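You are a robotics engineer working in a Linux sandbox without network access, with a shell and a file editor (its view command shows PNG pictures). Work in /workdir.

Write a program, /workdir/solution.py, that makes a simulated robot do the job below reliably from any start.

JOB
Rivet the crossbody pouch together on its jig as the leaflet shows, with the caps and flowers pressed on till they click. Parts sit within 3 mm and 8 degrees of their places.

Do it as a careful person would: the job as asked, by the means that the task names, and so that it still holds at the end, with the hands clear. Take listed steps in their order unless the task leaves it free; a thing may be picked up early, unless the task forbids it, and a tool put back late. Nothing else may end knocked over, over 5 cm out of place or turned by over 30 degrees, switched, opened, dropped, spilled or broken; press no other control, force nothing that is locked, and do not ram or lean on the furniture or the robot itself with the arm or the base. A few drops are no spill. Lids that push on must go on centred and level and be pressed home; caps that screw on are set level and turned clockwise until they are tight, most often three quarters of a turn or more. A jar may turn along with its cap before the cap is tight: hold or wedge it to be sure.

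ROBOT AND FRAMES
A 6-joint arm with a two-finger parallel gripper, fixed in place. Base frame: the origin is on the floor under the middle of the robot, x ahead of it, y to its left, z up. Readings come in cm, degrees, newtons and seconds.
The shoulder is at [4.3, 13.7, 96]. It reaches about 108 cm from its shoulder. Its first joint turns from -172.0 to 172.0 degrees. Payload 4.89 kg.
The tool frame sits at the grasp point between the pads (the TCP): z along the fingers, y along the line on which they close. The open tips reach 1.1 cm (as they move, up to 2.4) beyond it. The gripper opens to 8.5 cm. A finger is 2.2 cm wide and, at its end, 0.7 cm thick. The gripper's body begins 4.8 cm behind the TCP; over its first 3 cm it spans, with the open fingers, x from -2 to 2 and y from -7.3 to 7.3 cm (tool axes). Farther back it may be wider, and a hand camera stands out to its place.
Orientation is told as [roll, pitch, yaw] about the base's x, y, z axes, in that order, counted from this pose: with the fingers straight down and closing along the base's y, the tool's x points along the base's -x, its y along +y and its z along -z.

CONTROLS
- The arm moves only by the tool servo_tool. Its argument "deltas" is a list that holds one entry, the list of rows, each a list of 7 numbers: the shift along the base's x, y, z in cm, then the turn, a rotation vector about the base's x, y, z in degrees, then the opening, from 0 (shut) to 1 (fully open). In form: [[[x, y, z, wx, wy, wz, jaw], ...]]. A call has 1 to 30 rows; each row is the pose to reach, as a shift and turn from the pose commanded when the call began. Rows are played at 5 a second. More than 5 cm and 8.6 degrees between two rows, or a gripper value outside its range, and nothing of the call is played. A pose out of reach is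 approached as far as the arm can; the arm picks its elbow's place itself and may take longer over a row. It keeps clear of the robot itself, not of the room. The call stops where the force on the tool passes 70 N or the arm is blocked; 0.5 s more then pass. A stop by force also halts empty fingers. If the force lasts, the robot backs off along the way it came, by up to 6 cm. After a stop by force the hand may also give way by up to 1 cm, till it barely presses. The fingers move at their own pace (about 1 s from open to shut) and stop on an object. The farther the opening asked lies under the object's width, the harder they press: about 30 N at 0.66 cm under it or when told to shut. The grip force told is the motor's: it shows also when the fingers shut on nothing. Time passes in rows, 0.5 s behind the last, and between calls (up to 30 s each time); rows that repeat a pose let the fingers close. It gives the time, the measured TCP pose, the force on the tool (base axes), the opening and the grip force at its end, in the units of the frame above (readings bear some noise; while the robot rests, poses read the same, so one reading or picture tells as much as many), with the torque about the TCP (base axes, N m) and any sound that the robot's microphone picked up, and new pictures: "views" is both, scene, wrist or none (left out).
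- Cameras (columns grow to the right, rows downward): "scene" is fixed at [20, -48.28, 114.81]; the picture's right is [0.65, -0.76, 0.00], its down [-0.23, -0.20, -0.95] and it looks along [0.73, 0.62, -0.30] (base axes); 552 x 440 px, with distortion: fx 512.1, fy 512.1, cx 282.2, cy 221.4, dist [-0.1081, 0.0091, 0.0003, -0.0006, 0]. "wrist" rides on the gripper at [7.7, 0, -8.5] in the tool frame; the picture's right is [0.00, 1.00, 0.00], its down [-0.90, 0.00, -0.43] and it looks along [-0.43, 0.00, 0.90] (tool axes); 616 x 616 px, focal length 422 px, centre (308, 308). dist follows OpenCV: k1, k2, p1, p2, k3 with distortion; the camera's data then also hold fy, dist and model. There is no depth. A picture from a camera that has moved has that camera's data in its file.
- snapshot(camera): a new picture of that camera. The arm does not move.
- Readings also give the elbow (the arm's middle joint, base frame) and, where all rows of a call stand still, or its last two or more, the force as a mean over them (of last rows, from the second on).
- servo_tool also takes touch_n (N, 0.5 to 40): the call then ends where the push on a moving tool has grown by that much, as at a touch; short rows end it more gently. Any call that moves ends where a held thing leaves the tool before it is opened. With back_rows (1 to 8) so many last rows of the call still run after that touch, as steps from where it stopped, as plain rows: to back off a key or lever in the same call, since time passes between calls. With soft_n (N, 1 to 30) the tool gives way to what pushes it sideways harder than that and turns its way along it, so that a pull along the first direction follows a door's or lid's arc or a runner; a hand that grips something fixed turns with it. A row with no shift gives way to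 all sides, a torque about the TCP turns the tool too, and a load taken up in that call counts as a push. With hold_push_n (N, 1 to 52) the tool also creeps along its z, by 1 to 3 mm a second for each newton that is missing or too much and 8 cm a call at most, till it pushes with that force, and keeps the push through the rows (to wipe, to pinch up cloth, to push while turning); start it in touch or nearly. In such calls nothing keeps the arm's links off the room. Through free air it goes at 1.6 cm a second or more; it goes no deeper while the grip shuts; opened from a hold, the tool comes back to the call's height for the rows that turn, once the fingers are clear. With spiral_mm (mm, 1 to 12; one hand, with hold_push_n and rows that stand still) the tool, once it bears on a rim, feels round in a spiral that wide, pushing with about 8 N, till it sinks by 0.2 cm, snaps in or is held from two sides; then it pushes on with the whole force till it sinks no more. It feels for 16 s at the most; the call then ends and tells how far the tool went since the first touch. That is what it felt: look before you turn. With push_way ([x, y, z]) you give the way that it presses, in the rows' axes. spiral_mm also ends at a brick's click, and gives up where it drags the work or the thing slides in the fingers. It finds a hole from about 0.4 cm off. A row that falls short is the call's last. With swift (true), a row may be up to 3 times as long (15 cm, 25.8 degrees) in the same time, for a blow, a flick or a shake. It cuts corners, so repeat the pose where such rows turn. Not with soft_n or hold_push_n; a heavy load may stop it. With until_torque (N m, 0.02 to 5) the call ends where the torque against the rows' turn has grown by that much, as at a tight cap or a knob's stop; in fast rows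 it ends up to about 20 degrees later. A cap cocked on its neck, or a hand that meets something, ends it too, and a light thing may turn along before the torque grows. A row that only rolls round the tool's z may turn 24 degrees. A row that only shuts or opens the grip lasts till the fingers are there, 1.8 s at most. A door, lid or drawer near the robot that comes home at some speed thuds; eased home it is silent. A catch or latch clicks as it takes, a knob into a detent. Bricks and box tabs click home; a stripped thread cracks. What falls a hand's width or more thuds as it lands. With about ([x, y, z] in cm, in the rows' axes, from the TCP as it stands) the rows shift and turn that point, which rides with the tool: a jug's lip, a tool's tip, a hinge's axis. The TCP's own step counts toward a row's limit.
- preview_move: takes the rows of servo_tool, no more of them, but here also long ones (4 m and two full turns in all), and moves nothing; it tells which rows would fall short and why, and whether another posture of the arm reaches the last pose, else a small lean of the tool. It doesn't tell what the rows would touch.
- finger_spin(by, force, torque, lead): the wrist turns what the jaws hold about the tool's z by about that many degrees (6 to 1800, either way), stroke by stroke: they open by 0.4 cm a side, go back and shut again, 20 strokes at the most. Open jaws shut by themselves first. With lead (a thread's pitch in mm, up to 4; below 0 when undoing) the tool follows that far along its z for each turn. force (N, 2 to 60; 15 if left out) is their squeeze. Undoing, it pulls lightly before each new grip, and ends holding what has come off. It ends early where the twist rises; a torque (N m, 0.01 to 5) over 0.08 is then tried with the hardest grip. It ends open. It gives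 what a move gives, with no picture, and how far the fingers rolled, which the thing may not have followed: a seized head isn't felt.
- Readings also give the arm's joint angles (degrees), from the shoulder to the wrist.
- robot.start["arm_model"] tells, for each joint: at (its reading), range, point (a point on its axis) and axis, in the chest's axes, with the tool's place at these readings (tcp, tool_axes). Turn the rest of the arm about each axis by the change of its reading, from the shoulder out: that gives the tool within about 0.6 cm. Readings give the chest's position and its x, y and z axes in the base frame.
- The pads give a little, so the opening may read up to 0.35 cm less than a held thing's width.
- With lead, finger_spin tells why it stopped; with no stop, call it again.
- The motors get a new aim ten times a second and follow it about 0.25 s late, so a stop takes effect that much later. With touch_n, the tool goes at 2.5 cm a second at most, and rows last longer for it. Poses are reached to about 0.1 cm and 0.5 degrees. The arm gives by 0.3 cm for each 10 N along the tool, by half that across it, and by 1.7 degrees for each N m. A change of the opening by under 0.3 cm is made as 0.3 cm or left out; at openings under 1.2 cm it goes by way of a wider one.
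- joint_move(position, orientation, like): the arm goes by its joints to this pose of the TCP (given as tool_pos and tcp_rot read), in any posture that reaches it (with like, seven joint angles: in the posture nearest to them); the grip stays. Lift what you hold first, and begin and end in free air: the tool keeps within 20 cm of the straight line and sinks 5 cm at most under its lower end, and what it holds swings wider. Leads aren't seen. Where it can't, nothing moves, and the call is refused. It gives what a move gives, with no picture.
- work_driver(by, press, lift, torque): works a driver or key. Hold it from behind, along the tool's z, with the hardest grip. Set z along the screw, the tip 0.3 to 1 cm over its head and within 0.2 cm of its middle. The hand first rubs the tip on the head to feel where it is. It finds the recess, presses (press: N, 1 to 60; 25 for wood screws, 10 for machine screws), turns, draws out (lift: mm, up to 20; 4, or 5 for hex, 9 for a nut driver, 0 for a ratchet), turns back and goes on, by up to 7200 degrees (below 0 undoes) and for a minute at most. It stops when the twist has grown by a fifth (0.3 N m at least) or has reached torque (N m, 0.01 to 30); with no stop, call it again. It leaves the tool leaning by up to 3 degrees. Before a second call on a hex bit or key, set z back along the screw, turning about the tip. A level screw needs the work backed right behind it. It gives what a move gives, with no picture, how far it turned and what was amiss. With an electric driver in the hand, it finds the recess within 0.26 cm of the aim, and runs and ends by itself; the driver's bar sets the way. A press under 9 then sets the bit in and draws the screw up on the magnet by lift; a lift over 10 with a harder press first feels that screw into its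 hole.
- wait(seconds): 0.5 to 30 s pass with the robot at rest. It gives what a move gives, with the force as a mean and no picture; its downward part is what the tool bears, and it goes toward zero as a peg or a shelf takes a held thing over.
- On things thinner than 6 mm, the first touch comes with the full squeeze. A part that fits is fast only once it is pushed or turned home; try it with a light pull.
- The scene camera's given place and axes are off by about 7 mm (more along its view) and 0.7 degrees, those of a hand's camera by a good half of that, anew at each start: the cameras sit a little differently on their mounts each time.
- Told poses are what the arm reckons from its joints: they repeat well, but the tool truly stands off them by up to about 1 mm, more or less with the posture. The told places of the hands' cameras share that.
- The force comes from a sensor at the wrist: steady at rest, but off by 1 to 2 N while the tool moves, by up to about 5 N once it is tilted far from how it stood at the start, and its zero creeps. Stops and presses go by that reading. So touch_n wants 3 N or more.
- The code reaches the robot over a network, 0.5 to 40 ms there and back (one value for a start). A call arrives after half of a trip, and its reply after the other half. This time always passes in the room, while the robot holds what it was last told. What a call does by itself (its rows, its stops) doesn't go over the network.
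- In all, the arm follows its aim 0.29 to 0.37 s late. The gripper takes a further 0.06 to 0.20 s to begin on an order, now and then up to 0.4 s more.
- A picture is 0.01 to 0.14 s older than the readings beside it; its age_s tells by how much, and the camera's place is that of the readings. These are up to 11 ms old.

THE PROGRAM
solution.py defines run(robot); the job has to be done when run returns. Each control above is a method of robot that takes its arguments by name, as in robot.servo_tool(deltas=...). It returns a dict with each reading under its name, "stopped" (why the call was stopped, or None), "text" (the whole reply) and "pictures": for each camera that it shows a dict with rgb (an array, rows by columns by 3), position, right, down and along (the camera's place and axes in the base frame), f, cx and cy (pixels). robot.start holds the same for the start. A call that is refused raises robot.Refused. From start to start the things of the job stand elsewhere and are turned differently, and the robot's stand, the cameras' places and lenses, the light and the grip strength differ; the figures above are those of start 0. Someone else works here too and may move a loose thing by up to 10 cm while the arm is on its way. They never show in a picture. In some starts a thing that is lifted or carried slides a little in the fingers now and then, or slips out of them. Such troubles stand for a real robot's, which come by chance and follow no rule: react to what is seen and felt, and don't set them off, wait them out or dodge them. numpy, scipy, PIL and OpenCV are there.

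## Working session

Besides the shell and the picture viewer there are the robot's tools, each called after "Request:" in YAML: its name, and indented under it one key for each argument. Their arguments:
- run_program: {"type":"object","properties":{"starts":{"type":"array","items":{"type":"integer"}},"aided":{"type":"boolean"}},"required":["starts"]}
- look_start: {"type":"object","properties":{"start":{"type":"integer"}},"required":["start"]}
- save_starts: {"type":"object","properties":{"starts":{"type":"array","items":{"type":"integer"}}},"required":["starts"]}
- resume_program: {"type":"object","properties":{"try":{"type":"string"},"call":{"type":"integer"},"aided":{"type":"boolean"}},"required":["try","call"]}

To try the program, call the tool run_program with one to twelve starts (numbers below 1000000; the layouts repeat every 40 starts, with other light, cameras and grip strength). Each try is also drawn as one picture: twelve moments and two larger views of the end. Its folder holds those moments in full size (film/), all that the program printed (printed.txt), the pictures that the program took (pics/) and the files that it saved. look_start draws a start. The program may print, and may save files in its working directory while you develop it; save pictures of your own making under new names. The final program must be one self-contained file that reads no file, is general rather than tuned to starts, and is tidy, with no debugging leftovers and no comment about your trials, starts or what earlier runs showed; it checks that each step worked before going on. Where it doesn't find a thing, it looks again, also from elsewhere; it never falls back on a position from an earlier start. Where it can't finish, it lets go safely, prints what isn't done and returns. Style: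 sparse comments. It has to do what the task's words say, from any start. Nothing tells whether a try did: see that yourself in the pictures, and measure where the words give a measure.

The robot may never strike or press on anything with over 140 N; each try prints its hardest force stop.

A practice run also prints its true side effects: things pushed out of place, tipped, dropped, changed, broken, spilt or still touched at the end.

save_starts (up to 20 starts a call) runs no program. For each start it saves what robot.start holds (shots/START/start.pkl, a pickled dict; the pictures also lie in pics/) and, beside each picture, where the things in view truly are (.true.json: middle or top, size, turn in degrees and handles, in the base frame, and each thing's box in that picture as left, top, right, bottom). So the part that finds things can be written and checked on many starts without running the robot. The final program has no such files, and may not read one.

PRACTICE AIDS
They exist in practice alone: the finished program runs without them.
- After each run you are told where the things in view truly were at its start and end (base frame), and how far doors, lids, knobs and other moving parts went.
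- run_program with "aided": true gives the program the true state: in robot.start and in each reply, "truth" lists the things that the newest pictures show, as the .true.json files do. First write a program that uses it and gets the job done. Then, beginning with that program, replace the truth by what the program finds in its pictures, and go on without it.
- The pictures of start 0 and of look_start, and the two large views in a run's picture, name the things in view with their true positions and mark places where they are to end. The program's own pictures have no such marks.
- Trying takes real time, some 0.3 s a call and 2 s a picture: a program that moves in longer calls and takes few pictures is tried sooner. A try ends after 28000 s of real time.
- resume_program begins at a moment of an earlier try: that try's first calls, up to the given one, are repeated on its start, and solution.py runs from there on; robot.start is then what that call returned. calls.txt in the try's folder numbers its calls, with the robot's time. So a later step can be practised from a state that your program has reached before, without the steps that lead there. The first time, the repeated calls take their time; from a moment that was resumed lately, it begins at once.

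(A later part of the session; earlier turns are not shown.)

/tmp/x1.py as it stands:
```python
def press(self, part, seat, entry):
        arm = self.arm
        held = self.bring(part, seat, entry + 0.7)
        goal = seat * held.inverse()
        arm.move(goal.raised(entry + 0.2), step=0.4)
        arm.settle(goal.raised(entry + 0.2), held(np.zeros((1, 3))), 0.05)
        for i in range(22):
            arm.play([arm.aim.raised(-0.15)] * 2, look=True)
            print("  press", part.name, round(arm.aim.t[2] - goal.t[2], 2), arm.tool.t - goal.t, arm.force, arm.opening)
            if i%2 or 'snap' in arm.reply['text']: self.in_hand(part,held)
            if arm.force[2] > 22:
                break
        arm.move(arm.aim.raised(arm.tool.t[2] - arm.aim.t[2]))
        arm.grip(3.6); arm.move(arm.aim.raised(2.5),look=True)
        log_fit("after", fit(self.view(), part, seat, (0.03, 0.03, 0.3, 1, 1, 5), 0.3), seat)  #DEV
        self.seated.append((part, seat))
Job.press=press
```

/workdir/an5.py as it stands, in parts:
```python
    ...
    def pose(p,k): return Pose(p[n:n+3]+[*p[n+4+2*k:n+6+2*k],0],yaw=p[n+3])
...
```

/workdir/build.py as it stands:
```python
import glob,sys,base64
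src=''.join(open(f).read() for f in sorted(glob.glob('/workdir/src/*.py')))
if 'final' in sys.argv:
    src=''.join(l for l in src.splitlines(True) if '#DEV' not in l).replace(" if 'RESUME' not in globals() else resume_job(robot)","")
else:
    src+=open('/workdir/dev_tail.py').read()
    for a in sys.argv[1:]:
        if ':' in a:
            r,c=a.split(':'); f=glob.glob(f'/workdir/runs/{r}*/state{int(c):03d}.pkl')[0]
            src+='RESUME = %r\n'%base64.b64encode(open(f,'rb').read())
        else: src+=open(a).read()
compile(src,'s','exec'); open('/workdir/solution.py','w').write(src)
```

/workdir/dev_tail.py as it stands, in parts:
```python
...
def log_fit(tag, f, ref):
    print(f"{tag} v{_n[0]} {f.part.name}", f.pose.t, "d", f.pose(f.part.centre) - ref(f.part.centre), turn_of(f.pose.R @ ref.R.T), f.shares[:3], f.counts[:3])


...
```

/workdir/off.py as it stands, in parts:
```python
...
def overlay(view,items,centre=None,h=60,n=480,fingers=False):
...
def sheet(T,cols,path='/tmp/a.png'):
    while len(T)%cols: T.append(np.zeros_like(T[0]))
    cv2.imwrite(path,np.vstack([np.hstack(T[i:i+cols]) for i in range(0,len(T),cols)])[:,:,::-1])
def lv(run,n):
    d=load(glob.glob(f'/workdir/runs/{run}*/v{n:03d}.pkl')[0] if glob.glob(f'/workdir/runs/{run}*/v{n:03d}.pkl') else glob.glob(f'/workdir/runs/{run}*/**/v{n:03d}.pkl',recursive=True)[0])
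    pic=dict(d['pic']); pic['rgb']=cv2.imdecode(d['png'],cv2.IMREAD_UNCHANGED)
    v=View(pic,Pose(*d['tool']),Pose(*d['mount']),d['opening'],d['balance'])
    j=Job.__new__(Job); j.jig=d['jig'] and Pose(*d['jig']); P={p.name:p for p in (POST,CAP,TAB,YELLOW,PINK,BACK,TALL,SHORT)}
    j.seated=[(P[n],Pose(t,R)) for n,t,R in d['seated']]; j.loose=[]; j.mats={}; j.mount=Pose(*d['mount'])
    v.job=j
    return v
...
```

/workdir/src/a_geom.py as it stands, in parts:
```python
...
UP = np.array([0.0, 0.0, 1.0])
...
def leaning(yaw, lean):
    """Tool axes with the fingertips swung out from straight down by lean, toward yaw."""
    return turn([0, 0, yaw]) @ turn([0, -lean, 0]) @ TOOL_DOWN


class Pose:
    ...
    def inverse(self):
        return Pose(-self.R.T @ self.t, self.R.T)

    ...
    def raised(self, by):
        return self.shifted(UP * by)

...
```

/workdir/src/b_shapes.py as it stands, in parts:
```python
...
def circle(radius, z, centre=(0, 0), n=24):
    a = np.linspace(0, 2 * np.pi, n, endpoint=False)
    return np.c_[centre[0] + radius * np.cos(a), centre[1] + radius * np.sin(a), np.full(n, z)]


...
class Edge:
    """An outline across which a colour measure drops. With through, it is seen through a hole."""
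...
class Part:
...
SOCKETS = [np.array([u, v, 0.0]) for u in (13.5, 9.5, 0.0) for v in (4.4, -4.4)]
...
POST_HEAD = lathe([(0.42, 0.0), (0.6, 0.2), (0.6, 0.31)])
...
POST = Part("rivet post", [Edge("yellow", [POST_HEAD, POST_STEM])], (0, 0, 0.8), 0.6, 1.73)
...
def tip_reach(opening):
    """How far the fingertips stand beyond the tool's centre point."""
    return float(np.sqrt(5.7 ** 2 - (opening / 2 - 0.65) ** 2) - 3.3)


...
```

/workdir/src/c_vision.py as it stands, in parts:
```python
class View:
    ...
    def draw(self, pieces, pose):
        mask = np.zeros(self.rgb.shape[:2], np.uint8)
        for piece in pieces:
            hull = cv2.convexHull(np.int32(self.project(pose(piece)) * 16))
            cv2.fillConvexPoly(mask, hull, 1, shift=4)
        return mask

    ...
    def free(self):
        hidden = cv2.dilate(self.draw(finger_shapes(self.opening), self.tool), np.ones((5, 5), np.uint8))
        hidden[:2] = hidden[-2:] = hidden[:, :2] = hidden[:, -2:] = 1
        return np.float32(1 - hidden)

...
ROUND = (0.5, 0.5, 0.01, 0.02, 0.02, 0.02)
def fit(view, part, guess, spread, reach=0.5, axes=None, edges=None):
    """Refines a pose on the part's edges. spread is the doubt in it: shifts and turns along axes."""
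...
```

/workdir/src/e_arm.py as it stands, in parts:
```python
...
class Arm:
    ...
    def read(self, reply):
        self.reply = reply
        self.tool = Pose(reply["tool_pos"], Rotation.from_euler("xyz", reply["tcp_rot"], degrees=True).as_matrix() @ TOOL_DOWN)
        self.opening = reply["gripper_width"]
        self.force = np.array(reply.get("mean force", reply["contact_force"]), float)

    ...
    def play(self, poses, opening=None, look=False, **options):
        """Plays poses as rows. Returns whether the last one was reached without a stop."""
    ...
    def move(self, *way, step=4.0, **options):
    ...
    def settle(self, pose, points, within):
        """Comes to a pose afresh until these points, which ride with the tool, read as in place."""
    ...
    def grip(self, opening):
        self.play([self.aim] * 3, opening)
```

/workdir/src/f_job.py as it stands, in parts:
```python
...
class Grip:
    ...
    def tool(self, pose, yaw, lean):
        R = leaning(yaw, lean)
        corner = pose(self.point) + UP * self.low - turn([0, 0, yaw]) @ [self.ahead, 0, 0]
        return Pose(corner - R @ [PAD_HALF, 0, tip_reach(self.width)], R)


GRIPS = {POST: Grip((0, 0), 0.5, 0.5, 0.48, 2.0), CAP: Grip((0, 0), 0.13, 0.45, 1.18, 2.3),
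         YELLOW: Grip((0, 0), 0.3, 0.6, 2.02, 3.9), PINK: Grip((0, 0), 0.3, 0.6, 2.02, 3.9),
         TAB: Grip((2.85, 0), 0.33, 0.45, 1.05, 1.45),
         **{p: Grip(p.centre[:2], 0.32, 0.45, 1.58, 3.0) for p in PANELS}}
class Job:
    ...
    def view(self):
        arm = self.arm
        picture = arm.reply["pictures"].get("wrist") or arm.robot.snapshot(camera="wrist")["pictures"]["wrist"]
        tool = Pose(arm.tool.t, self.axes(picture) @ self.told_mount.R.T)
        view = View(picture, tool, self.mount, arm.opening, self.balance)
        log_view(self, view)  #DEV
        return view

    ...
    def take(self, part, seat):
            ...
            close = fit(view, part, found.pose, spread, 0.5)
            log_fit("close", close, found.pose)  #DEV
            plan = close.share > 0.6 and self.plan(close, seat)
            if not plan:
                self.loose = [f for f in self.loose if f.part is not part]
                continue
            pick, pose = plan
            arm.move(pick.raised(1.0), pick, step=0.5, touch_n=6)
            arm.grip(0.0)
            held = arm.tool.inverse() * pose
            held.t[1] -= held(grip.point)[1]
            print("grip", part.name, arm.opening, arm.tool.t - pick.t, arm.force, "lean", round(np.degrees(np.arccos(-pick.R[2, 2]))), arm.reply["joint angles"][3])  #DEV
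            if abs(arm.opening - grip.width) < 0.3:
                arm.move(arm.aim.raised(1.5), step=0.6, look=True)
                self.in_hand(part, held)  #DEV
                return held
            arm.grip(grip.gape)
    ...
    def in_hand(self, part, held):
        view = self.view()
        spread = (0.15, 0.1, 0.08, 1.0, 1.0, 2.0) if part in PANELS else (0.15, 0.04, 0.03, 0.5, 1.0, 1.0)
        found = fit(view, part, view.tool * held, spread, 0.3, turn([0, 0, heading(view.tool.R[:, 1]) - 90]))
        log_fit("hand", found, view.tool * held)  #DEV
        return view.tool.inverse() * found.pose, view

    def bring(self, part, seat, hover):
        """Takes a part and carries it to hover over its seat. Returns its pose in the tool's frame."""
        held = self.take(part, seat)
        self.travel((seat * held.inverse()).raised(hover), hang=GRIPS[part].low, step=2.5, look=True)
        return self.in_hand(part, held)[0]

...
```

Request:
resume_program:
  try: "014_start0"
  call: 309

```text
start 0: the program ran to its end; ended at 548 s after 47 calls; force stops 0; side effects: none; picture: runs/015_start0/film.png
truly, at the start (base frame, cm): rivet post middle [78.1, -0.6, 76.3], turned -90.0 degrees; rivet post middle [78.1, -4.8, 76.3], turned -90.0 degrees; rivet post middle [78.0, -9.0, 76.3], turned -90.0 degrees; rivet post middle [82.3, -0.7, 76.3], turned -90.0 degrees; rivet post middle [82.3, -4.9, 76.3], turned -90.0 degrees; rivet post middle [82.2, -9.0, 76.3], turned -90.0 degrees; back panel middle [86.5, 52.6, 76.2], turned -91.0 degrees; tall pocket middle [85.7, 38.7, 76.2], turned -91.0 degrees; short pocket middle [89.7, -20.0, 76.2], turned -90.0 degrees; strap tab middle [79.0, -16.0, 76.0], turned -90.0 degrees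; strap tab middle [79.0, -23.0, 76.0], turned -90.0 degrees; rivet cap middle [86.5, -0.7, 76.0], turned -90.0 degrees; rivet cap middle [86.5, -4.9, 76.0], turned -90.0 degrees; rivet cap middle [86.4, -9.1, 76.0], turned -90.0 degrees; rivet cap middle [90.7, -0.7, 76.0], turned -90.0 degrees; rivet cap middle [90.7, -4.9, 76.0], turned -90.0 degrees
truly, at the end (base frame, cm): back panel middle [94.0, 16.5, 77.1], turned -90.0 degrees; tall pocket middle [92.1, 16.5, 77.3], turned -90.0 degrees; short pocket middle [90.2, 16.5, 77.6], turned -90.0 degrees; strap tab middle [98.8, 23.0, 77.5], turned 89.0 degrees; strap tab middle [98.8, 10.0, 77.5], turned -92.0 degrees; rivet cap middle [98.8, 20.9, 77.7], turned -91.0 degrees; rivet cap middle [98.8, 12.1, 77.7], turned -91.0 degrees; rivet cap middle [94.8, 20.9, 77.7], turned -91.0 degrees; rivet cap middle [94.8, 12.1, 77.7], turned -90.0 degrees; rivet cap middle [85.3, 20.9, 77.7], turned -90.0 degrees; rivet cap middle [85.4, 12.1, 77.7], turned -91.0 degrees; felt flower middle [88.3, 18.1, 77.9], turned -89.0 degrees; felt flower middle [90.1, 14.6, 77.9], turned -89.0 degrees; rivet jig middle [94.0, 16.5, 76.1], turned -90.0 degrees; crossbody pouch leaflet middle [118.5, 16.5, 88.3], turned -90.0 degrees; rivet tray middle [85.8, -12.5, 75.6], turned -90.0 degrees
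d [-0.    0.01 -0.  ] [-0.    0.32  0.08] [0.47] [101]
  press yellow flower -0.62 [0.05 0.02 0.35] [-1.6  1.5 17.5] 2.01
  press yellow flower -0.77 [0.06 0.02 0.35] [-2.1  1.4 19.5] 2.01
hand v86 yellow flower [90.16 14.69 77.43] d [-0.01  0.01 -0.  ] [-0.01  0.34  0.14] [0.45] [102]
  press yellow flower -0.92 [0.06 0.02 0.34] [-2.6  1.4 22.8] 2.01
after v87 yellow flower [90.1  14.69 77.32] d [0.01 0.02 0.24] [0.03 0.37 0.66] [1.] [183]
== step 18 call 332 t 516.3
close v88 pink flower [94.37 -1.43 75.55] d [-0.08  0.14 -0.  ] [0.   0.   0.65] [1.] [185]
grip pink flower 2.01 [-0.01 -0.03  0.05] [-0.87  0.22  0.21] lean 18 62.2
hand v89 pink flower [94.43 -1.45 76.99] d [0.08 0.02 0.  ] [ 0.03 -0.21 -0.31] [0.22] [98]
hand v90 pink flower [88.42 18.23 78.66] d [0.08 0.03 0.  ] [-0.01 -0.07  0.1 ] [0.45] [98]
  press pink flower 0.88 [ 0.01 -0.    0.83] [-0.1  0.3  0.2] 2.01
  press pink flower 0.73 [ 0.01 -0.    0.76] [-0.5  0.5  0.6] 2.01
hand v91 pink flower [88.32 18.17 77.84] d [-0.    0.01  0.  ] [-0.   -0.07  0.05] [0.44] [98]
  press pink flower 0.58 [ 0.02 -0.01  0.52] [-0.5  0.2  0.2] 2.01
  press pink flower 0.43 [-0.01 -0.01  0.44] [-0.5  0.2  0.1] 2.01
hand v92 pink flower [88.3  18.16 77.52] d [-0.  0.  0.] [-0.01 -0.12  0.05] [0.41] [99]
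  press pink flower 0.28 [-0.01 -0.02  0.4 ] [-1.1  0.2  3. ] 2.01
  press pink flower 0.13 [-0.01 -0.02  0.39] [-1.5  0.2  5.2] 2.01
hand v93 pink flower [88.31 18.15 77.48] d [0. 0. 0.] [-0.01 -0.09  0.09] [0.46] [98]
  press pink flower -0.02 [-0.   -0.01  0.36] [-2.2  0.3  6.9] 2.01
  press pink flower -0.17 [ 0.01 -0.    0.36] [-2.4  0.2  8.8] 2.01
hand v94 pink flower [88.33 18.17 77.45] d [0.   0.01 0.  ] [-0.01 -0.08  0.06] [0.43] [99]
  press pink flower -0.32 [ 0.02 -0.    0.34] [-2.9 -0.1 12. ] 2.01
  press pink flower -0.47 [ 0.04 -0.    0.34] [-3.8 -0.3 14.1] 2.01
hand v95 pink flower [88.37 18.17 77.43] d [-0.    0.01 -0.  ] [ 0.   -0.06  0.08] [0.45] [98]
  press pink flower -0.62 [ 0.08 -0.02  0.34] [-4.2 -0.4 16.8] 2.01
  press pink flower -0.77 [ 0.08 -0.01  0.33] [-3.4 -1.6 18.3] 2.01
hand v96 pink flower [88.42 18.15 77.42] d [ 0.    0.01 -0.  ] [-0.01  0.08  0.1 ] [0.45] [98]
  press pink flower -0.92 [ 0.07 -0.01  0.32] [-2.4 -0.7 21.5] 2.01
  press pink flower -1.07 [ 0.07 -0.01  0.31] [-2.7 -0.3 23.1] 2.01
hand v97 pink flower [88.42 18.16 77.4 ] d [-0.  0. -0.] [0.   0.28 0.02] [0.49] [98]
after v98 pink flower [88.31 18.17 77.31] d [ 0.01 -0.    0.23] [0.07 0.44 0.94] [1.] [183]
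```

```bash
cd /workdir && cut -c1-170 runs/015_start0/printed.txt | head -32
```

```text
== step 17 call 309 t 485.9
close v78 yellow flower [94.43 -7.47 75.55] d [ 0.08  0.1  -0.  ] [0.   0.   0.44] [1.] [183]
grip yellow flower 2.01 [ 0.04 -0.   -0.  ] [-0.43 -0.05  0.68] lean 18 61.0
hand v79 yellow flower [94.36 -7.45 77.02] d [-0.05  0.02 -0.  ] [ 0.01 -0.02  0.05] [0.4] [102]
hand v80 yellow flower [90.02 14.66 78.6 ] d [-0.04  0.02 -0.  ] [ 0.    0.28 -0.17] [0.53] [102]
  press yellow flower 0.88 [0.02 0.05 0.93] [-0.2  0.9  0.3] 2.01
  press yellow flower 0.73 [-0.01  0.03  0.7 ] [-0.1  0.4  0.7] 2.01
hand v81 yellow flower [90.05 14.69 77.77] d [-0.01  0.01 -0.  ] [0.   0.33 0.06] [0.46] [102]
  press yellow flower 0.58 [-0.02  0.04  0.59] [-0.1  0.1  0.3] 2.01
  press yellow flower 0.43 [0.01 0.05 0.44] [-0.3  0.4  0.9] 2.01
hand v82 yellow flower [90.08 14.71 77.51] d [-0.01  0.01 -0.  ] [0.   0.25 0.01] [0.45] [102]
  press yellow flower 0.28 [0.01 0.05 0.42] [0.  0.1 2.5] 2.01
  press yellow flower 0.13 [0.02 0.05 0.41] [-1.   0.1  6. ] 2.01
hand v83 yellow flower [90.09 14.71 77.48] d [-0.01  0.   -0.  ] [-0.    0.35  0.07] [0.46] [102]
  press yellow flower -0.02 [0.03 0.05 0.4 ] [-1.1  0.2  7.8] 2.01
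  press yellow flower -0.17 [0.04 0.04 0.39] [-1.4  0.1  9.5] 2.01
hand v84 yellow flower [90.12 14.7  77.47] d [-0.    0.01 -0.  ] [0.   0.34 0.04] [0.5] [101]
  press yellow flower -0.32 [0.06 0.03 0.37] [-2.5  0.2 12.7] 2.01
  press yellow flower -0.47 [0.05 0.03 0.37] [-1.1  1.3 14.2] 2.01
hand v85 yellow flower [90.14 14.7  77.45] d [-0.    0.01 -0.  ] [-0.    0.32  0.08] [0.47] [101]
  press yellow flower -0.62 [0.05 0.02 0.35] [-1.6  1.5 17.5] 2.01
  press yellow flower -0.77 [0.06 0.02 0.35] [-2.1  1.4 19.5] 2.01
hand v86 yellow flower [90.16 14.69 77.43] d [-0.01  0.01 -0.  ] [-0.01  0.34  0.14] [0.45] [102]
  press yellow flower -0.92 [0.06 0.02 0.34] [-2.6  1.4 22.8] 2.01
after v87 yellow flower [90.1  14.69 77.32] d [0.01 0.02 0.24] [0.03 0.37 0.66] [1.] [183]
== step 18 call 332 t 516.3
close v88 pink flower [94.37 -1.43 75.55] d [-0.08  0.14 -0.  ] [0.   0.   0.65] [1.] [185]
grip pink flower 2.01 [-0.01 -0.03  0.05] [-0.87  0.22  0.21] lean 18 62.2
hand v89 pink flower [94.43 -1.45 76.99] d [0.08 0.02 0.  ] [ 0.03 -0.21 -0.31] [0.22] [98]
hand v90 pink flower [88.42 18.23 78.66] d [0.08 0.03 0.  ] [-0.01 -0.07  0.1 ] [0.45] [98]
  press pink flower 0.88 [ 0.01 -0.    0.83] [-0.1  0.3  0.2] 2.01
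  press pink flower 0.73 [ 0.01 -0.    0.76] [-0.5  0.5  0.6] 2.01
```

```bash
cd /workdir && sed -i 's/if arm.force\[2\] > 22:/if arm.force[2] > 45 or "snap" in arm.reply["text"] and 0:/; s/range(22)/range(30)/; s/-0.15)\] \* 2, look=True/-0.2)] * 2, look=True/; s/if i%2 or/if i%6==0 or/' /tmp/x1.py && python3 build.py 014:309 /tmp/x1.py
```

```text
(no output)
```

Request:
resume_program:
  try: "014_start0"
  call: 309

```text
start 0: the program ran to its end; ended at 562 s after 61 calls; force stops 0; side effects: none; picture: runs/016_start0/film.png
truly, at the start (base frame, cm): rivet post middle [78.1, -0.6, 76.3], turned -90.0 degrees; rivet post middle [78.1, -4.8, 76.3], turned -90.0 degrees; rivet post middle [78.0, -9.0, 76.3], turned -90.0 degrees; rivet post middle [82.3, -0.7, 76.3], turned -90.0 degrees; rivet post middle [82.3, -4.9, 76.3], turned -90.0 degrees; rivet post middle [82.2, -9.0, 76.3], turned -90.0 degrees; back panel middle [86.5, 52.6, 76.2], turned -91.0 degrees; tall pocket middle [85.7, 38.7, 76.2], turned -91.0 degrees; short pocket middle [89.7, -20.0, 76.2], turned -90.0 degrees; strap tab middle [79.0, -16.0, 76.0], turned -90.0 degrees; strap tab middle [79.0, -23.0, 76.0], turned -90.0 degrees; rivet cap middle [86.5, -0.7, 76.0], turned -90.0 degrees; rivet cap middle [86.5, -4.9, 76.0], turned -90.0 degrees; rivet cap middle [86.4, -9.1, 76.0], turned -90.0 degrees; rivet cap middle [90.7, -0.7, 76.0], turned -90.0 degrees; rivet cap middle [90.7, -4.9, 76.0], turned -90.0 degrees
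truly, at the end (base frame, cm): back panel middle [94.0, 16.4, 77.1], turned -90.0 degrees; tall pocket middle [92.1, 16.4, 77.3], turned -90.0 degrees; short pocket middle [90.2, 16.4, 77.6], turned -90.0 degrees; strap tab middle [98.8, 23.0, 77.5], turned 89.0 degrees; strap tab middle [98.8, 10.0, 77.5], turned -91.0 degrees; rivet cap middle [98.8, 20.9, 77.7], turned -92.0 degrees; rivet cap middle [98.8, 12.1, 77.7], turned -88.0 degrees; rivet cap middle [94.9, 20.9, 77.7], turned -92.0 degrees; rivet cap middle [94.9, 12.1, 77.7], turned -82.0 degrees; rivet cap middle [85.4, 20.8, 77.7], turned -101.0 degrees; rivet cap middle [85.4, 12.0, 77.7], turned -90.0 degrees; felt flower middle [88.3, 18.0, 77.9], turned -87.0 degrees; felt flower middle [90.1, 14.5, 77.9], turned -80.0 degrees; rivet jig middle [94.0, 16.5, 76.1], turned -90.0 degrees; crossbody pouch leaflet middle [118.5, 16.5, 88.3], turned -90.0 degrees; rivet tray middle [85.8, -12.5, 75.6], turned -90.0 degrees
truly, parts that move: sewing pedal turns from 0 (shut) to 11 (open) degrees: -0 at the start, -0 to -0 on the way, -0 at the end
yellow flower -2.77 [ 0.2   0.01 -0.26] [-4.4  1.3 42.3] 2.01
hand v84 yellow flower [90.26 14.68 76.82] d [-0.11 -0.   -0.01] [-0.    0.18 -0.  ] [0.09] [103]
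  press yellow flower -2.97 [ 0.2   0.01 -0.27] [-5.4  1.3 45.8] 2.01
after v85 yellow flower [90.09 14.73 77.26] d [0.01 0.07 0.18] [0.09 0.31 2.73] [1.] [185]
== step 18 call 340 t 524.7
close v86 pink flower [94.4  -1.46 75.55] d [-0.04  0.12 -0.  ] [-0.    0.    0.46] [1.] [183]
grip pink flower 2.01 [ 0.03  0.04 -0.  ] [-0.72  0.36  0.17] lean 18 61.7
hand v87 pink flower [94.48 -1.4  77.04] d [0.09 0.03 0.  ] [ 0.04  0.02 -0.44] [0.21] [98]
hand v88 pink flower [88.38 18.24 78.59] d [0.08 0.03 0.  ] [ 0.04  0.35 -0.34] [0.47] [97]
  press pink flower 0.82 [ 0.03 -0.02  0.79] [-0.5  0.4  0.2] 2.01
hand v89 pink flower [88.33 18.16 77.87] d [-0.    0.01 -0.  ] [ 0.04 -0.   -0.27] [0.44] [98]
  press pink flower 0.62 [ 0.02 -0.01  0.56] [-0.4 -0.5  0.6] 2.01
  press pink flower 0.42 [ 0.05 -0.01  0.4 ] [-0.3 -0.5  1. ] 2.01
  press pink flower 0.22 [ 0.05 -0.02  0.36] [-0.7 -0.5  3.6] 2.01
  press pink flower 0.02 [ 0.06 -0.02  0.35] [-1.1 -0.5  5.7] 2.01
  press pink flower -0.18 [0.07 0.   0.34] [-2.6 -0.5  8.6] 2.01
  press pink flower -0.38 [0.09 0.   0.33] [-3.2 -0.6 12. ] 2.01
hand v90 pink flower [88.42 18.18 77.41] d [ 0.    0.01 -0.  ] [ 0.04  0.02 -0.22] [0.43] [98]
  press pink flower -0.58 [0.08 0.   0.31] [-0.6 -0.7 15.2] 2.01
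  press pink flower -0.78 [0.11 0.   0.3 ] [-4.8 -0.6 19.1] 2.01
  press pink flower -0.98 [0.1  0.01 0.29] [-2.2 -0.8 22.1] 2.01
  press pink flower -1.18 [0.07 0.   0.29] [-2.8 -0.9 25.7] 2.01
  press pink flower -1.38 [0.08 0.01 0.28] [-3.6 -1.1 29.2] 2.01
  press pink flower -1.58 [0.08 0.01 0.27] [-4.2 -1.2 32.8] 2.01
hand v91 pink flower [88.44 18.19 77.36] d [ 0.    0.01 -0.  ] [ 0.04  0.19 -0.21] [0.46] [98]
  press pink flower -1.78 [0.09 0.01 0.26] [-4.4 -1.1 33.9] 2.01
  press pink flower -1.98 [0.12 0.04 0.21] [-5.4 -1.  37.3] 2.01
  press pink flower -2.18 [0.15 0.04 0.07] [-3.7  0.7 38.7] 2.01
  press pink flower -2.38 [ 0.17  0.06 -0.04] [-4.7  0.3 40.1] 2.01
  press pink flower -2.58 [ 0.21  0.   -0.16] [-4.8 -0.6 40.2] 2.01
  press pink flower -2.78 [ 0.19  0.02 -0.24] [-5.1  0.6 42. ] 2.04
hand v92 pink flower [89.19 18.19 76.88] d [ 0.64 -0.    0.03] [-0.04  1.44  0.22] [0.52] [84]
  press pink flower -2.98 [ 0.19  0.02 -0.25] [-6.4  0.5 45.2] 2.04
after v93 pink flower [88.31 18.03 77.39] d [ 0.01 -0.14  0.31] [-0.1   0.46  3.08] [1.] [187]
```

```bash
cd /workdir && cut -c1-170 runs/016_start0/printed.txt | head -36
```

```text
== step 17 call 309 t 485.9
close v78 yellow flower [94.36 -7.46 75.55] d [-0.    0.11 -0.  ] [0.   0.   0.33] [0.98] [183]
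grip yellow flower 2.01 [0.03 0.04 0.03] [-0.57  0.11  0.74] lean 18 61.3
hand v79 yellow flower [94.34 -7.42 76.98] d [0.03 0.03 0.  ] [0.   0.   0.04] [0.43] [100]
hand v80 yellow flower [90.14 14.77 78.67] d [0.05 0.03 0.  ] [-0.01  0.23  0.02] [0.42] [100]
  press yellow flower 0.83 [-0.01 -0.03  0.82] [-0.5  0.3  0.4] 2.01
hand v81 yellow flower [90.1  14.64 77.9 ] d [-0.    0.01 -0.  ] [0.01 0.38 0.09] [0.46] [100]
  press yellow flower 0.63 [-0.01 -0.02  0.62] [-0.6  0.5  0.4] 2.01
  press yellow flower 0.43 [-0.01 -0.03  0.49] [-0.5  0.4  2.3] 2.01
  press yellow flower 0.23 [-0.01 -0.03  0.48] [-1.2  0.2  5.9] 2.01
  press yellow flower 0.03 [ 0.01 -0.03  0.47] [-1.8  0.4  9.5] 2.01
  press yellow flower -0.17 [ 0.02 -0.02  0.47] [-2.1  0.5 11. ] 2.01
  press yellow flower -0.37 [0.01 0.03 0.36] [-3.1  1.5 12.8] 2.01
hand v82 yellow flower [90.13 14.7  77.44] d [-0.    0.01 -0.  ] [0.01 0.43 0.01] [0.46] [100]
  press yellow flower -0.57 [0.05 0.03 0.35] [-3.3  0.2 16.2] 2.01
  press yellow flower -0.77 [0.05 0.03 0.34] [-4.1  0.2 19.1] 2.01
  press yellow flower -0.97 [0.05 0.02 0.33] [-3.4  1.7 21.7] 2.01
  press yellow flower -1.17 [0.06 0.02 0.32] [-4.1  1.5 25.1] 2.01
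  press yellow flower -1.37 [0.07 0.02 0.31] [-5.1  1.6 28.4] 2.01
  press yellow flower -1.57 [0.08 0.02 0.3 ] [-6.1  1.4 31.7] 2.01
hand v83 yellow flower [90.22 14.7  77.38] d [ 0.    0.01 -0.  ] [-0.    0.69  0.04] [0.49] [101]
  press yellow flower -1.77 [0.15 0.03 0.28] [-6.4  1.5 34.6] 2.01
  press yellow flower -1.97 [0.15 0.02 0.22] [-6.1  0.3 37.5] 2.01
  press yellow flower -2.17 [0.18 0.03 0.06] [-5.8 -0.2 37.9] 2.01
  press yellow flower -2.37 [ 0.16  0.03 -0.05] [-3.8  1.3 38.2] 2.01
  press yellow flower -2.57 [ 0.21  0.02 -0.25] [-5.  -0.2 39.1] 2.01
  press yellow flower -2.77 [ 0.2   0.01 -0.26] [-4.4  1.3 42.3] 2.01
hand v84 yellow flower [90.26 14.68 76.82] d [-0.11 -0.   -0.01] [-0.    0.18 -0.  ] [0.09] [103]
  press yellow flower -2.97 [ 0.2   0.01 -0.27] [-5.4  1.3 45.8] 2.01
after v85 yellow flower [90.09 14.73 77.26] d [0.01 0.07 0.18] [0.09 0.31 2.73] [1.] [185]
== step 18 call 340 t 524.7
close v86 pink flower [94.4  -1.46 75.55] d [-0.04  0.12 -0.  ] [-0.    0.    0.46] [1.] [183]
grip pink flower 2.01 [ 0.03  0.04 -0.  ] [-0.72  0.36  0.17] lean 18 61.7
hand v87 pink flower [94.48 -1.4  77.04] d [0.09 0.03 0.  ] [ 0.04  0.02 -0.44] [0.21] [98]
hand v88 pink flower [88.38 18.24 78.59] d [0.08 0.03 0.  ] [ 0.04  0.35 -0.34] [0.47] [97]
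  press pink flower 0.82 [ 0.03 -0.02  0.79] [-0.5  0.4  0.2] 2.01
```

```bash
cd /workdir && cat > /tmp/t.py <<'E'
exec(open('/workdir/off.py').read())
T=[]
for r,n in (('016',78),('016',79),('016',80),('016',82),('016',85),('016',88),('016',90),('016',93)):
  v=lv(r,n); c=v.tool([0.6,0,2.2]) if n not in (78,85,93) else v.tool([0.6,0,2.2])-UP*2.8; T.append(overlay(v,[],c,85,410))
v=lv('016',94); T.append(overlay(v,[],np.array([89,16.5,77.5]),110,410))
sheet(T,3)
E
python3 /tmp/t.py; ls runs/00[4-6]*/ | head -60
```

```text
runs/004_start0/:
calls.txt
film
film.png
jig.pkl
jig.png
jigv.pkl
jigv.png
leaf.pkl
leaf.png
leafL1.pkl
leafL1.png
leafL2.pkl
leafL2.png
leafR1.pkl
leafR1.png
leafR2.pkl
leafR2.png
pics
printed.txt
solution.py
trayL.pkl
trayL.png
trayLa.pkl
trayLa.png
trayLb.pkl
trayLb.png
trayR.pkl
trayR.png
trayRa.pkl
trayRa.png
trayRb.pkl
trayRb.png
trayRc.pkl
trayRc.png
trayRd.pkl
trayRd.png

runs/005_start0/:
calls.txt
f0.pkl
f0.png
f1.pkl
f1.png
f2.pkl
f2.png
f3.pkl
f3.png
film
film.png
j0.pkl
j0.png
j1.pkl
j1.png
j10.pkl
j10.png
j11.pkl
j11.png
j2.pkl
j2.png
```

View /tmp/a.png

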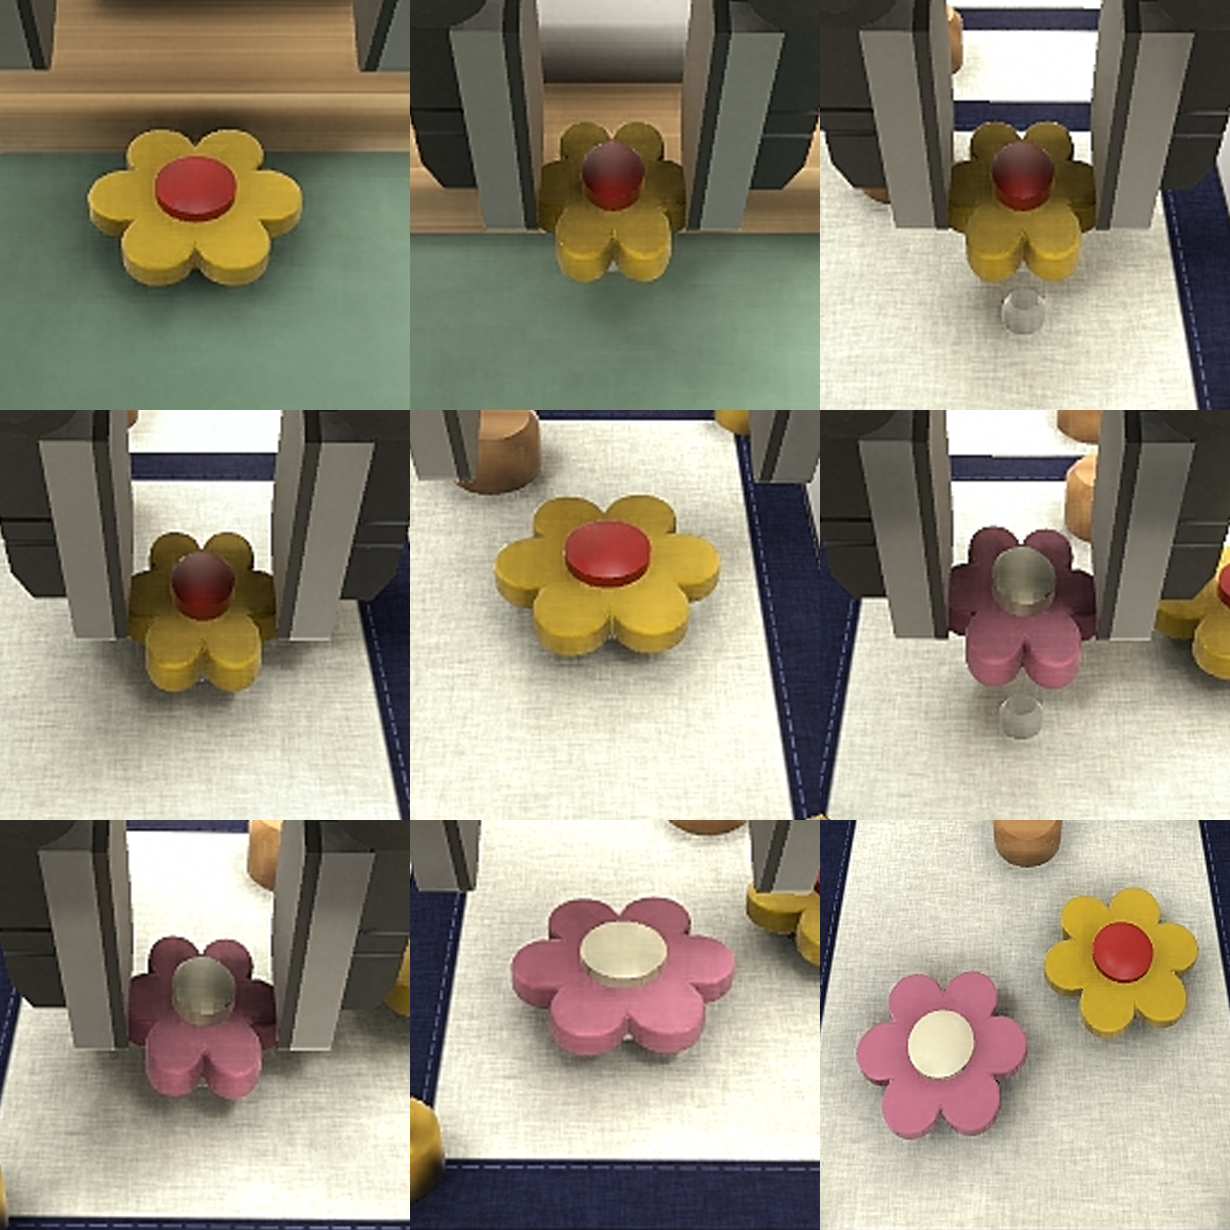

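```bash
cd /workdir && sed -i 's/            arm.grip(0.0)/            arm.grip(grip.width - 0.0 if part in STUDS else 0.0)/; s/0.3, 0.6, 2.02, 3.9/0.3, 0.6, 2.75, 3.9/g' src/f_job.py && cat > /tmp/x1.py <<'E'
def press(self, part, seat, entry):
        arm = self.arm
        held = self.bring(part, seat, entry + 0.7)
        print(arm.opening, arm.reply['grasp_force'])
        goal = seat * held.inverse()
        arm.move(goal.raised(entry + 0.2), step=0.4)
        arm.settle(goal.raised(entry + 0.2), held(np.zeros((1, 3))), 0.05)
        for i in range(12):
            arm.play([arm.aim.raised(-0.2)] * 2, look=i==11)
            print("  press", part.name, round(arm.aim.t[2] - goal.t[2], 2), arm.tool.t - goal.t, arm.force, arm.opening)
            if arm.force[2] > 22 or arm.tool.t[2]-goal.t[2]<0.1: break
        self.in_hand(part,held)
        arm.move(arm.aim.raised(arm.tool.t[2] - arm.aim.t[2]))
        arm.grip(3.6); arm.move(arm.aim.raised(2.5),look=True)
        log_fit("after", fit(self.view(), part, seat, (0.03, 0.03, 0.3, 1, 1, 5), 0.3), seat)  #DEV
        R=leaning(0,0); goal=Pose(seat.t+UP*1.2-R@[0,0,tip_reach(0)],R)
        arm.move(goal.raised(1.0),opening=0.0)
        for i in range(16):
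            arm.play([arm.aim.raised(-0.2)] * 2)
            print("  push", part.name, round(arm.aim.t[2] - goal.t[2], 2), arm.tool.t - goal.t, arm.force, arm.opening)
            if arm.force[2] > 28: break
        arm.move(goal.raised(2.5)); arm.move(arm.aim,opening=4,look=True)
        log_fit("after", fit(self.view(), part, seat, (0.03, 0.03, 0.3, 1, 1, 5), 0.3), seat)  #DEV
        self.seated.append((part, seat))
Job.press=press
E
python3 build.py 014:309 /tmp/x1.py
```

```text
(no output)
```

Request:
resume_program:
  try: "014_start0"
  call: 309

```text
start 0: the program ran to its end; ended at 601 s after 91 calls; force stops 0; side effects: none; picture: runs/017_start0/film.png
truly, at the start (base frame, cm): rivet post middle [78.1, -0.6, 76.3], turned -90.0 degrees; rivet post middle [78.1, -4.8, 76.3], turned -90.0 degrees; rivet post middle [78.0, -9.0, 76.3], turned -90.0 degrees; rivet post middle [82.3, -0.7, 76.3], turned -90.0 degrees; rivet post middle [82.3, -4.9, 76.3], turned -90.0 degrees; rivet post middle [82.2, -9.0, 76.3], turned -90.0 degrees; back panel middle [86.5, 52.6, 76.2], turned -91.0 degrees; tall pocket middle [85.7, 38.7, 76.2], turned -91.0 degrees; short pocket middle [89.7, -20.0, 76.2], turned -90.0 degrees; strap tab middle [79.0, -16.0, 76.0], turned -90.0 degrees; strap tab middle [79.0, -23.0, 76.0], turned -90.0 degrees; rivet cap middle [86.5, -0.7, 76.0], turned -90.0 degrees; rivet cap middle [86.5, -4.9, 76.0], turned -90.0 degrees; rivet cap middle [86.4, -9.1, 76.0], turned -90.0 degrees; rivet cap middle [90.7, -0.7, 76.0], turned -90.0 degrees; rivet cap middle [90.7, -4.9, 76.0], turned -90.0 degrees
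truly, at the end (base frame, cm): back panel middle [93.9, 16.6, 77.1], turned -90.0 degrees; tall pocket middle [92.0, 16.6, 77.3], turned -90.0 degrees; short pocket middle [90.0, 16.6, 77.6], turned -90.0 degrees; strap tab middle [98.8, 23.1, 77.5], turned 89.0 degrees; strap tab middle [98.8, 10.0, 77.5], turned -91.0 degrees; rivet cap middle [98.8, 20.9, 77.7], turned -95.0 degrees; rivet cap middle [98.8, 12.1, 77.7], turned -93.0 degrees; rivet cap middle [94.7, 20.9, 77.7], turned -90.0 degrees; rivet cap middle [94.8, 12.1, 77.7], turned -91.0 degrees; rivet cap middle [85.2, 20.9, 77.7], turned -93.0 degrees; rivet cap middle [85.3, 12.1, 77.7], turned -90.0 degrees; felt flower middle [88.1, 18.2, 77.8], turned -81.0 degrees; felt flower middle [89.9, 14.7, 77.8], turned -82.0 degrees; rivet jig middle [94.0, 16.5, 76.1], turned -90.0 degrees; crossbody pouch leaflet middle [118.5, 16.5, 88.3], turned -90.0 degrees; rivet tray middle [85.8, -12.5, 75.6], turned -90.0 degrees
ink flower [88.33 18.2  78.6 ] d [ 0.03  0.03 -0.01] [-0.05  1.   -0.19] [0.57] [148]
2.75 1.5
  press pink flower 0.83 [-0.02  0.    0.8 ] [-0.8  0.1  0.5] 2.75
  press pink flower 0.63 [-0.02 -0.02  0.61] [-0.9 -0.2  0.6] 2.75
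  press pink flower 0.43 [-0.02  0.01  0.41] [-0.8  0.1  0.5] 2.75
  press pink flower 0.23 [0.   0.   0.29] [-0.2 -0.4  2.1] 2.75
  press pink flower 0.03 [0.   0.02 0.12] [-0.3  0.1  3.1] 2.75
   ! 558.7 ['stopped in row 2: the held thing left the tool; the commanded pose is now the measured one'] [-0.3  0.6  2.9]
DROPPED pink flower [87.95 18.16 79.93]
note [('pfl', 88.5, 18.2), ('rca', 95.4, 12.0), ('rca', 95.4, 21.0), ('sta', 99.8, 23.2), ('rca', 99.7, 11.8)]
close v92 pink flower [88.51 18.17 77.08] d [-0.   -0.01  0.  ] [ 0.    0.   -0.04] [0.97] [184]
grip pink flower 2.75 [-0.05  0.02  0.05] [-0.88 -0.12  1.6 ] lean 18 71.9
hand v93 pink flower [88.69 18.18 78.57] d [0.21 0.02 0.  ] [-0.01  0.01 -0.16] [0.64] [147]
hand v94 pink flower [88.52 18.2  78.63] d [0.2  0.02 0.  ] [-0.    0.04 -0.12] [0.65] [147]
2.75 1.8
  press pink flower 0.82 [-0.05 -0.04  0.78] [-0.4  0.5  0.1] 2.75
  press pink flower 0.62 [-0.03 -0.02  0.61] [0.1 0.  0.3] 2.75
  press pink flower 0.42 [-0.01 -0.03  0.4 ] [-0.6  0.   0. ] 2.75
  press pink flower 0.22 [-0.02 -0.02  0.22] [-0.1  0.3  0.1] 2.75
  press pink flower 0.02 [-0.05 -0.04  0.07] [-1.3  0.2  1.7] 2.72
hand v95 pink flower [88.24 18.14 77.18] d [-0.06  0.01  0.03] [-0.   -3.26 -0.08] [0.35] [149]
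after v96 pink flower [88.29 18.19 76.89] d [-0.03  0.03 -0.2 ] [-0.37 -1.36 -0.23] [0.42] [184]
  push pink flower 0.81 [ 0.1  -0.01  0.84] [ 0.6 -0.4  0. ] 0.0
  push pink flower 0.61 [ 0.09 -0.01  0.63] [0.6 0.  0.1] 0.0
  push pink flower 0.41 [0.1  0.01 0.44] [ 0.9 -0.2  0.6] 0.0
  push pink flower 0.21 [0.12 0.01 0.41] [ 0.4 -0.5  2.8] 0.0
  push pink flower 0.01 [ 0.12 -0.03  0.37] [ 0.3 -0.5  7. ] 0.0
  push pink flower -0.19 [ 0.09 -0.04  0.36] [ 1.1 -1.1 10.1] 0.0
  push pink flower -0.39 [ 0.13 -0.    0.36] [ 0.3 -1.5 13.8] 0.0
  push pink flower -0.59 [ 0.18 -0.    0.35] [ 1.5  0.2 16.1] 0.0
  push pink flower -0.79 [0.23 0.03 0.36] [ 1.4  0.2 18.3] 0.0
  push pink flower -0.99 [ 0.23 -0.    0.35] [ 1.3  0.4 21.6] 0.0
  push pink flower -1.19 [ 0.24 -0.02  0.35] [ 0.9  0.5 25.2] 0.0
  push pink flower -1.39 [0.23 0.01 0.34] [ 0.3  0.5 31.7] 0.0
   ! 597.5 ['heard: snap'] [0.9 0.1 0.1]
after v97 pink flower [88.29 18.25 76.86] d [-0.02  0.08 -0.22] [-0.13 -0.18  8.92] [0.95] [187]
```

```bash
cd /workdir && cut -c1-170 runs/017_start0/printed.txt | head -36
```

```text
== step 17 call 309 t 485.9
close v78 yellow flower [94.35 -7.46 75.55] d [-0.01  0.11 -0.  ] [0.   0.   0.42] [0.99] [183]
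grip yellow flower 2.75 [0.04 0.03 0.02] [-0.46  0.29  0.57] lean 18 61.2
hand v79 yellow flower [94.38 -7.38 77.  ] d [ 0.06  0.04 -0.  ] [ 0.18  0.68 -0.79] [0.6] [146]
hand v80 yellow flower [90.17 14.68 78.6 ] d [ 0.08  0.03 -0.01] [ 0.16  0.78 -0.78] [0.59] [147]
2.75 1.6
  press yellow flower 0.82 [-0.04  0.03  0.82] [-0.4  0.8  0. ] 2.75
  press yellow flower 0.62 [-0.05  0.02  0.61] [-0.4  0.2  0.1] 2.75
  press yellow flower 0.42 [-0.03 -0.01  0.43] [-0.4  0.5  0.4] 2.75
  press yellow flower 0.22 [-0.05  0.01  0.27] [-0.5  0.5  1.9] 2.75
  press yellow flower 0.02 [-0.03  0.01  0.16] [0.  0.6 2.7] 2.81
   ! 503.5 ['stopped in row 2: the held thing left the tool; the commanded pose is now the measured one'] [-0.5  0.2  2.9]
DROPPED yellow flower [89.7  14.63 79.92]
note [('yfl', 90.2, 14.7), ('rca', 99.7, 12.0), ('rca', 99.7, 21.2)]
close v82 yellow flower [90.24 14.65 77.08] d [0.04 0.   0.  ] [ 0.   -0.   -0.05] [0.99] [183]
grip yellow flower 2.81 [-0.06 -0.02 -0.  ] [-0.73  0.21  0.41] lean 18 69.2
hand v83 yellow flower [90.35 14.66 78.58] d [ 0.09  0.03 -0.  ] [ 0.05 -1.2  -0.03] [0.77] [151]
hand v84 yellow flower [90.21 14.69 78.66] d [ 0.09  0.03 -0.  ] [ 0.05 -1.21 -0.06] [0.77] [151]
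2.81 1.7
  press yellow flower 0.84 [ 0.01 -0.04  0.86] [-0.5  0.5  0.1] 2.81
  press yellow flower 0.64 [ 0.03 -0.06  0.65] [-0.2  0.6  0.3] 2.81
  press yellow flower 0.44 [-0.   -0.06  0.44] [-0.2  0.5  0.1] 2.81
  press yellow flower 0.24 [ 0.02 -0.03  0.26] [-0.6  0.3  0.2] 2.81
  press yellow flower 0.04 [-0.   -0.05  0.1 ] [-1.4  0.2  1.4] 2.81
hand v85 yellow flower [90.1  14.61 77.21] d [-0.04 -0.    0.02] [-0.03 -3.34 -0.03] [0.49] [156]
after v86 yellow flower [90.08 14.64 77.15] d [-0.01 -0.02  0.07] [-0.05  0.08  7.58] [0.99] [184]
  push yellow flower 0.8 [0.   0.04 0.82] [ 0.5  0.2 -0.2] 0.0
  push yellow flower 0.6 [0.   0.05 0.62] [ 0.5 -0.2 -0.2] 0.0
  push yellow flower 0.4 [-0.01  0.05  0.4 ] [0.6 0.3 0.2] 0.0
  push yellow flower 0.2 [0.02 0.05 0.26] [0.1 0.  1.5] 0.0
  push yellow flower 0.0 [0.03 0.05 0.24] [-0.1  0.   4.2] 0.0
  push yellow flower -0.2 [0.05 0.05 0.22] [-0.6 -0.1  7.7] 0.0
  push yellow flower -0.4 [0.07 0.06 0.21] [-1.9  0.  11. ] 0.0
  push yellow flower -0.6 [0.05 0.04 0.19] [-0.5  1.  14.4] 0.0
   ! 534.2 ['heard: snap'] [-3.6  0.1 16.3]
  push yellow flower -0.8 [0.03 0.04 0.1 ] [-3.6  0.1 16.3] 0.0
```

```bash
cd /workdir
cat > /tmp/t.py <<'E'
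exec(open('/workdir/off.py').read())
g=GRIPS[POST]; held=g.tool(Pose(),0,18).inverse()
RING=Part('ring',[Edge('pink',[circle(0.86,0,n=48)]),Edge('unpink',[circle(0.72,0,n=48)])],(0,0,0),1,0)
T=[]
for r,ns in (('014',(11,15,19,23,27,31)),('009',(11,15,19,23,27,31))):
  for k,n in enumerate(ns):
    v=lv(r,n); v.measures['unpink']=-v['pink']
    f=fit(v,POST,v.tool*held,(0.15,0.04,0.01,0.5,1,1),0.3)
    v.free[v.draw([POST_HEAD*1.15],f.pose)>0]=0
    s=v.job.jig*Pose(SOCKETS[k]); q=fit(v,RING,s,ROUND,0.2)
    q2=fit(v,RING,s,(.5,.5,.5,.02,.02,.02),0.2)
    print(r,k,'ring',q.pose.t-s.t,q.shares,q.bias,'free z',q2.pose.t-s.t,'post',f.pose.t-(v.tool*held).t)
    if r=='014': T.append(overlay(v,[(RING.edges,q.pose)],s.t,40,300))
sheet(T,3)
E
python3 /tmp/t.py; grep -A1 "^hand" runs/014_start0/printed.txt | grep -v "^--" | head -20 | cut -c1-150
```

```text
014 0 ring [-0.027  0.034 -0.001] [1. 1.] [-0.185 -0.151] free z [ 0.086  0.033 -0.107] post [-0.087  0.014 -0.001]
014 1 ring [ 0.04   0.055 -0.001] [1. 1.] [-0.158 -0.15 ] free z [ 0.142  0.052 -0.094] post [0.025 0.035 0.   ]
014 2 ring [ 0.018  0.02  -0.001] [1. 1.] [-0.143 -0.115] free z [ 0.106  0.017 -0.082] post [-0.025  0.027  0.   ]
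014 3 ring [ 0.066  0.024 -0.001] [1. 1.] [-0.122 -0.114] free z [ 0.144  0.023 -0.074] post [0.021 0.019 0.   ]
014 4 ring [-0.034 -0.007 -0.001] [1. 1.] [-0.184 -0.172] free z [ 0.083 -0.011 -0.108] post [-0.03   0.032 -0.   ]
014 5 ring [ 0.058 -0.042 -0.001] [1. 1.] [-0.172 -0.162] free z [ 0.161 -0.045 -0.095] post [0.01 0.03 0.  ]
009 0 ring [-0.054  0.034 -0.001] [1. 1.] [-0.212 -0.177] free z [ 0.07   0.032 -0.116] post [ 0.011  0.002 -0.   ]
009 1 ring [-0.023  0.009 -0.001] [1. 1.] [-0.205 -0.169] free z [ 0.099  0.007 -0.112] post [-0.058  0.027 -0.   ]
009 2 ring [-0.021  0.007 -0.001] [1. 1.] [-0.171 -0.15 ] free z [ 0.085  0.004 -0.099] post [-0.055  0.022 -0.   ]
009 3 ring [-0.003 -0.01  -0.001] [1. 1.] [-0.214 -0.18 ] free z [ 0.114 -0.013 -0.109] post [0.016 0.011 0.   ]
009 4 ring [-0.019 -0.061 -0.001] [1. 1.] [-0.179 -0.145] free z [ 0.085 -0.064 -0.096] post [-0.03   0.013  0.   ]
009 5 ring [ 0.001 -0.01  -0.001] [1. 1.] [-0.248 -0.202] free z [ 0.135 -0.014 -0.125] post [ 0.003  0.013 -0.   ]
hand v10 rivet post [78.01 -0.57 77.05] d [-0.05  0.04 -0.  ] [0.05 0.04 0.02] [1.] [34]
hand v11 rivet post [98.84 20.92 77.2 ] d [-0.03  0.01 -0.  ] [-0.02 -0.13  0.01] [1.] [34]
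  probe [0. 0. 0.] [0.   0.   0.51] [-0.02  0.03  0.19] [-0.02 -0.13  0.01] [-2.4  0.4  4.8]
hand v14 rivet post [78.03 -4.72 77.04] d [-0.03  0.03  0.  ] [0.03 0.05 0.02] [0.97] [31]
hand v15 rivet post [98.79 12.16 77.22] d [-0.01  0.04 -0.  ] [ 0.03 -0.08  0.01] [1.] [29]
  probe [0. 0. 0.] [-0.04 -0.    0.51] [-0.04  0.02  0.01] [ 0.03 -0.08  0.01] [-0.9  1.   1.1]
hand v18 rivet post [77.99 -8.92 77.06] d [-0.03  0.03  0.  ] [0.02 0.11 0.  ] [1.] [32]
hand v19 rivet post [94.79 20.97 77.21] d [-0.03  0.03  0.  ] [ 0.03  0.02 -0.  ] [0.97] [32]
  probe [0. 0. 0.] [ 0.04 -0.01  0.54] [ 0.02 -0.01  0.19] [ 0.03  0.02 -0.  ] [-2.9  0.2  4.8]
hand v22 rivet post [82.26 -0.57 77.04] d [-0.01  0.01 -0.  ] [ 0.02 -0.04  0.  ] [0.68] [31]
hand v23 rivet post [94.79 12.14 77.18] d [-0.01  0.02 -0.  ] [ 0.02 -0.06  0.  ] [0.83] [30]
  probe [0. 0. 0.] [ 0.01 -0.    0.48] [ 0.   -0.   -0.01] [ 0.02 -0.16  0.  ] [-0.2  0.4  1.2]
hand v26 rivet post [82.2  -4.79 77.07] d [-0.02  0.03 -0.  ] [ 0.02 -0.06  0.01] [0.81] [32]
hand v27 rivet post [85.23 21.08 77.19] d [-0.02  0.03 -0.  ] [ 0.01 -0.02  0.01] [0.97] [32]
  probe [0. 0. 0.] [ 0.01 -0.04  0.47] [-0.03 -0.01  0.17] [ 0.01 -0.02  0.01] [-3.   0.7  5.2]
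hand v30 rivet post [82.24 -8.98 77.02] d [-0.02  0.03 -0.  ] [ 0.02 -0.05  0.03] [0.81] [31]
hand v31 rivet post [85.31 12.18 77.19] d [-0.01  0.03 -0.  ] [-0.   -0.06  0.03] [1.] [31]
  probe [0. 0. 0.] [0.02 0.02 0.48] [ 0.03  0.04 -0.  ] [-0.   -0.06  0.03] [-0.7  0.4  1.3]
hand v35 back panel [77.7  53.03 77.09] d [-0.03  0.02  0.04] [-0.14  0.06 -0.08] [1.   0.87 0.51] [130  79  67]
hand v36 back panel [85.27 16.58 78.67] d [-0.01  0.02  0.03] [ 0.    0.03 -0.05] [0.99 0.86 0.52] [130  77  66]
```

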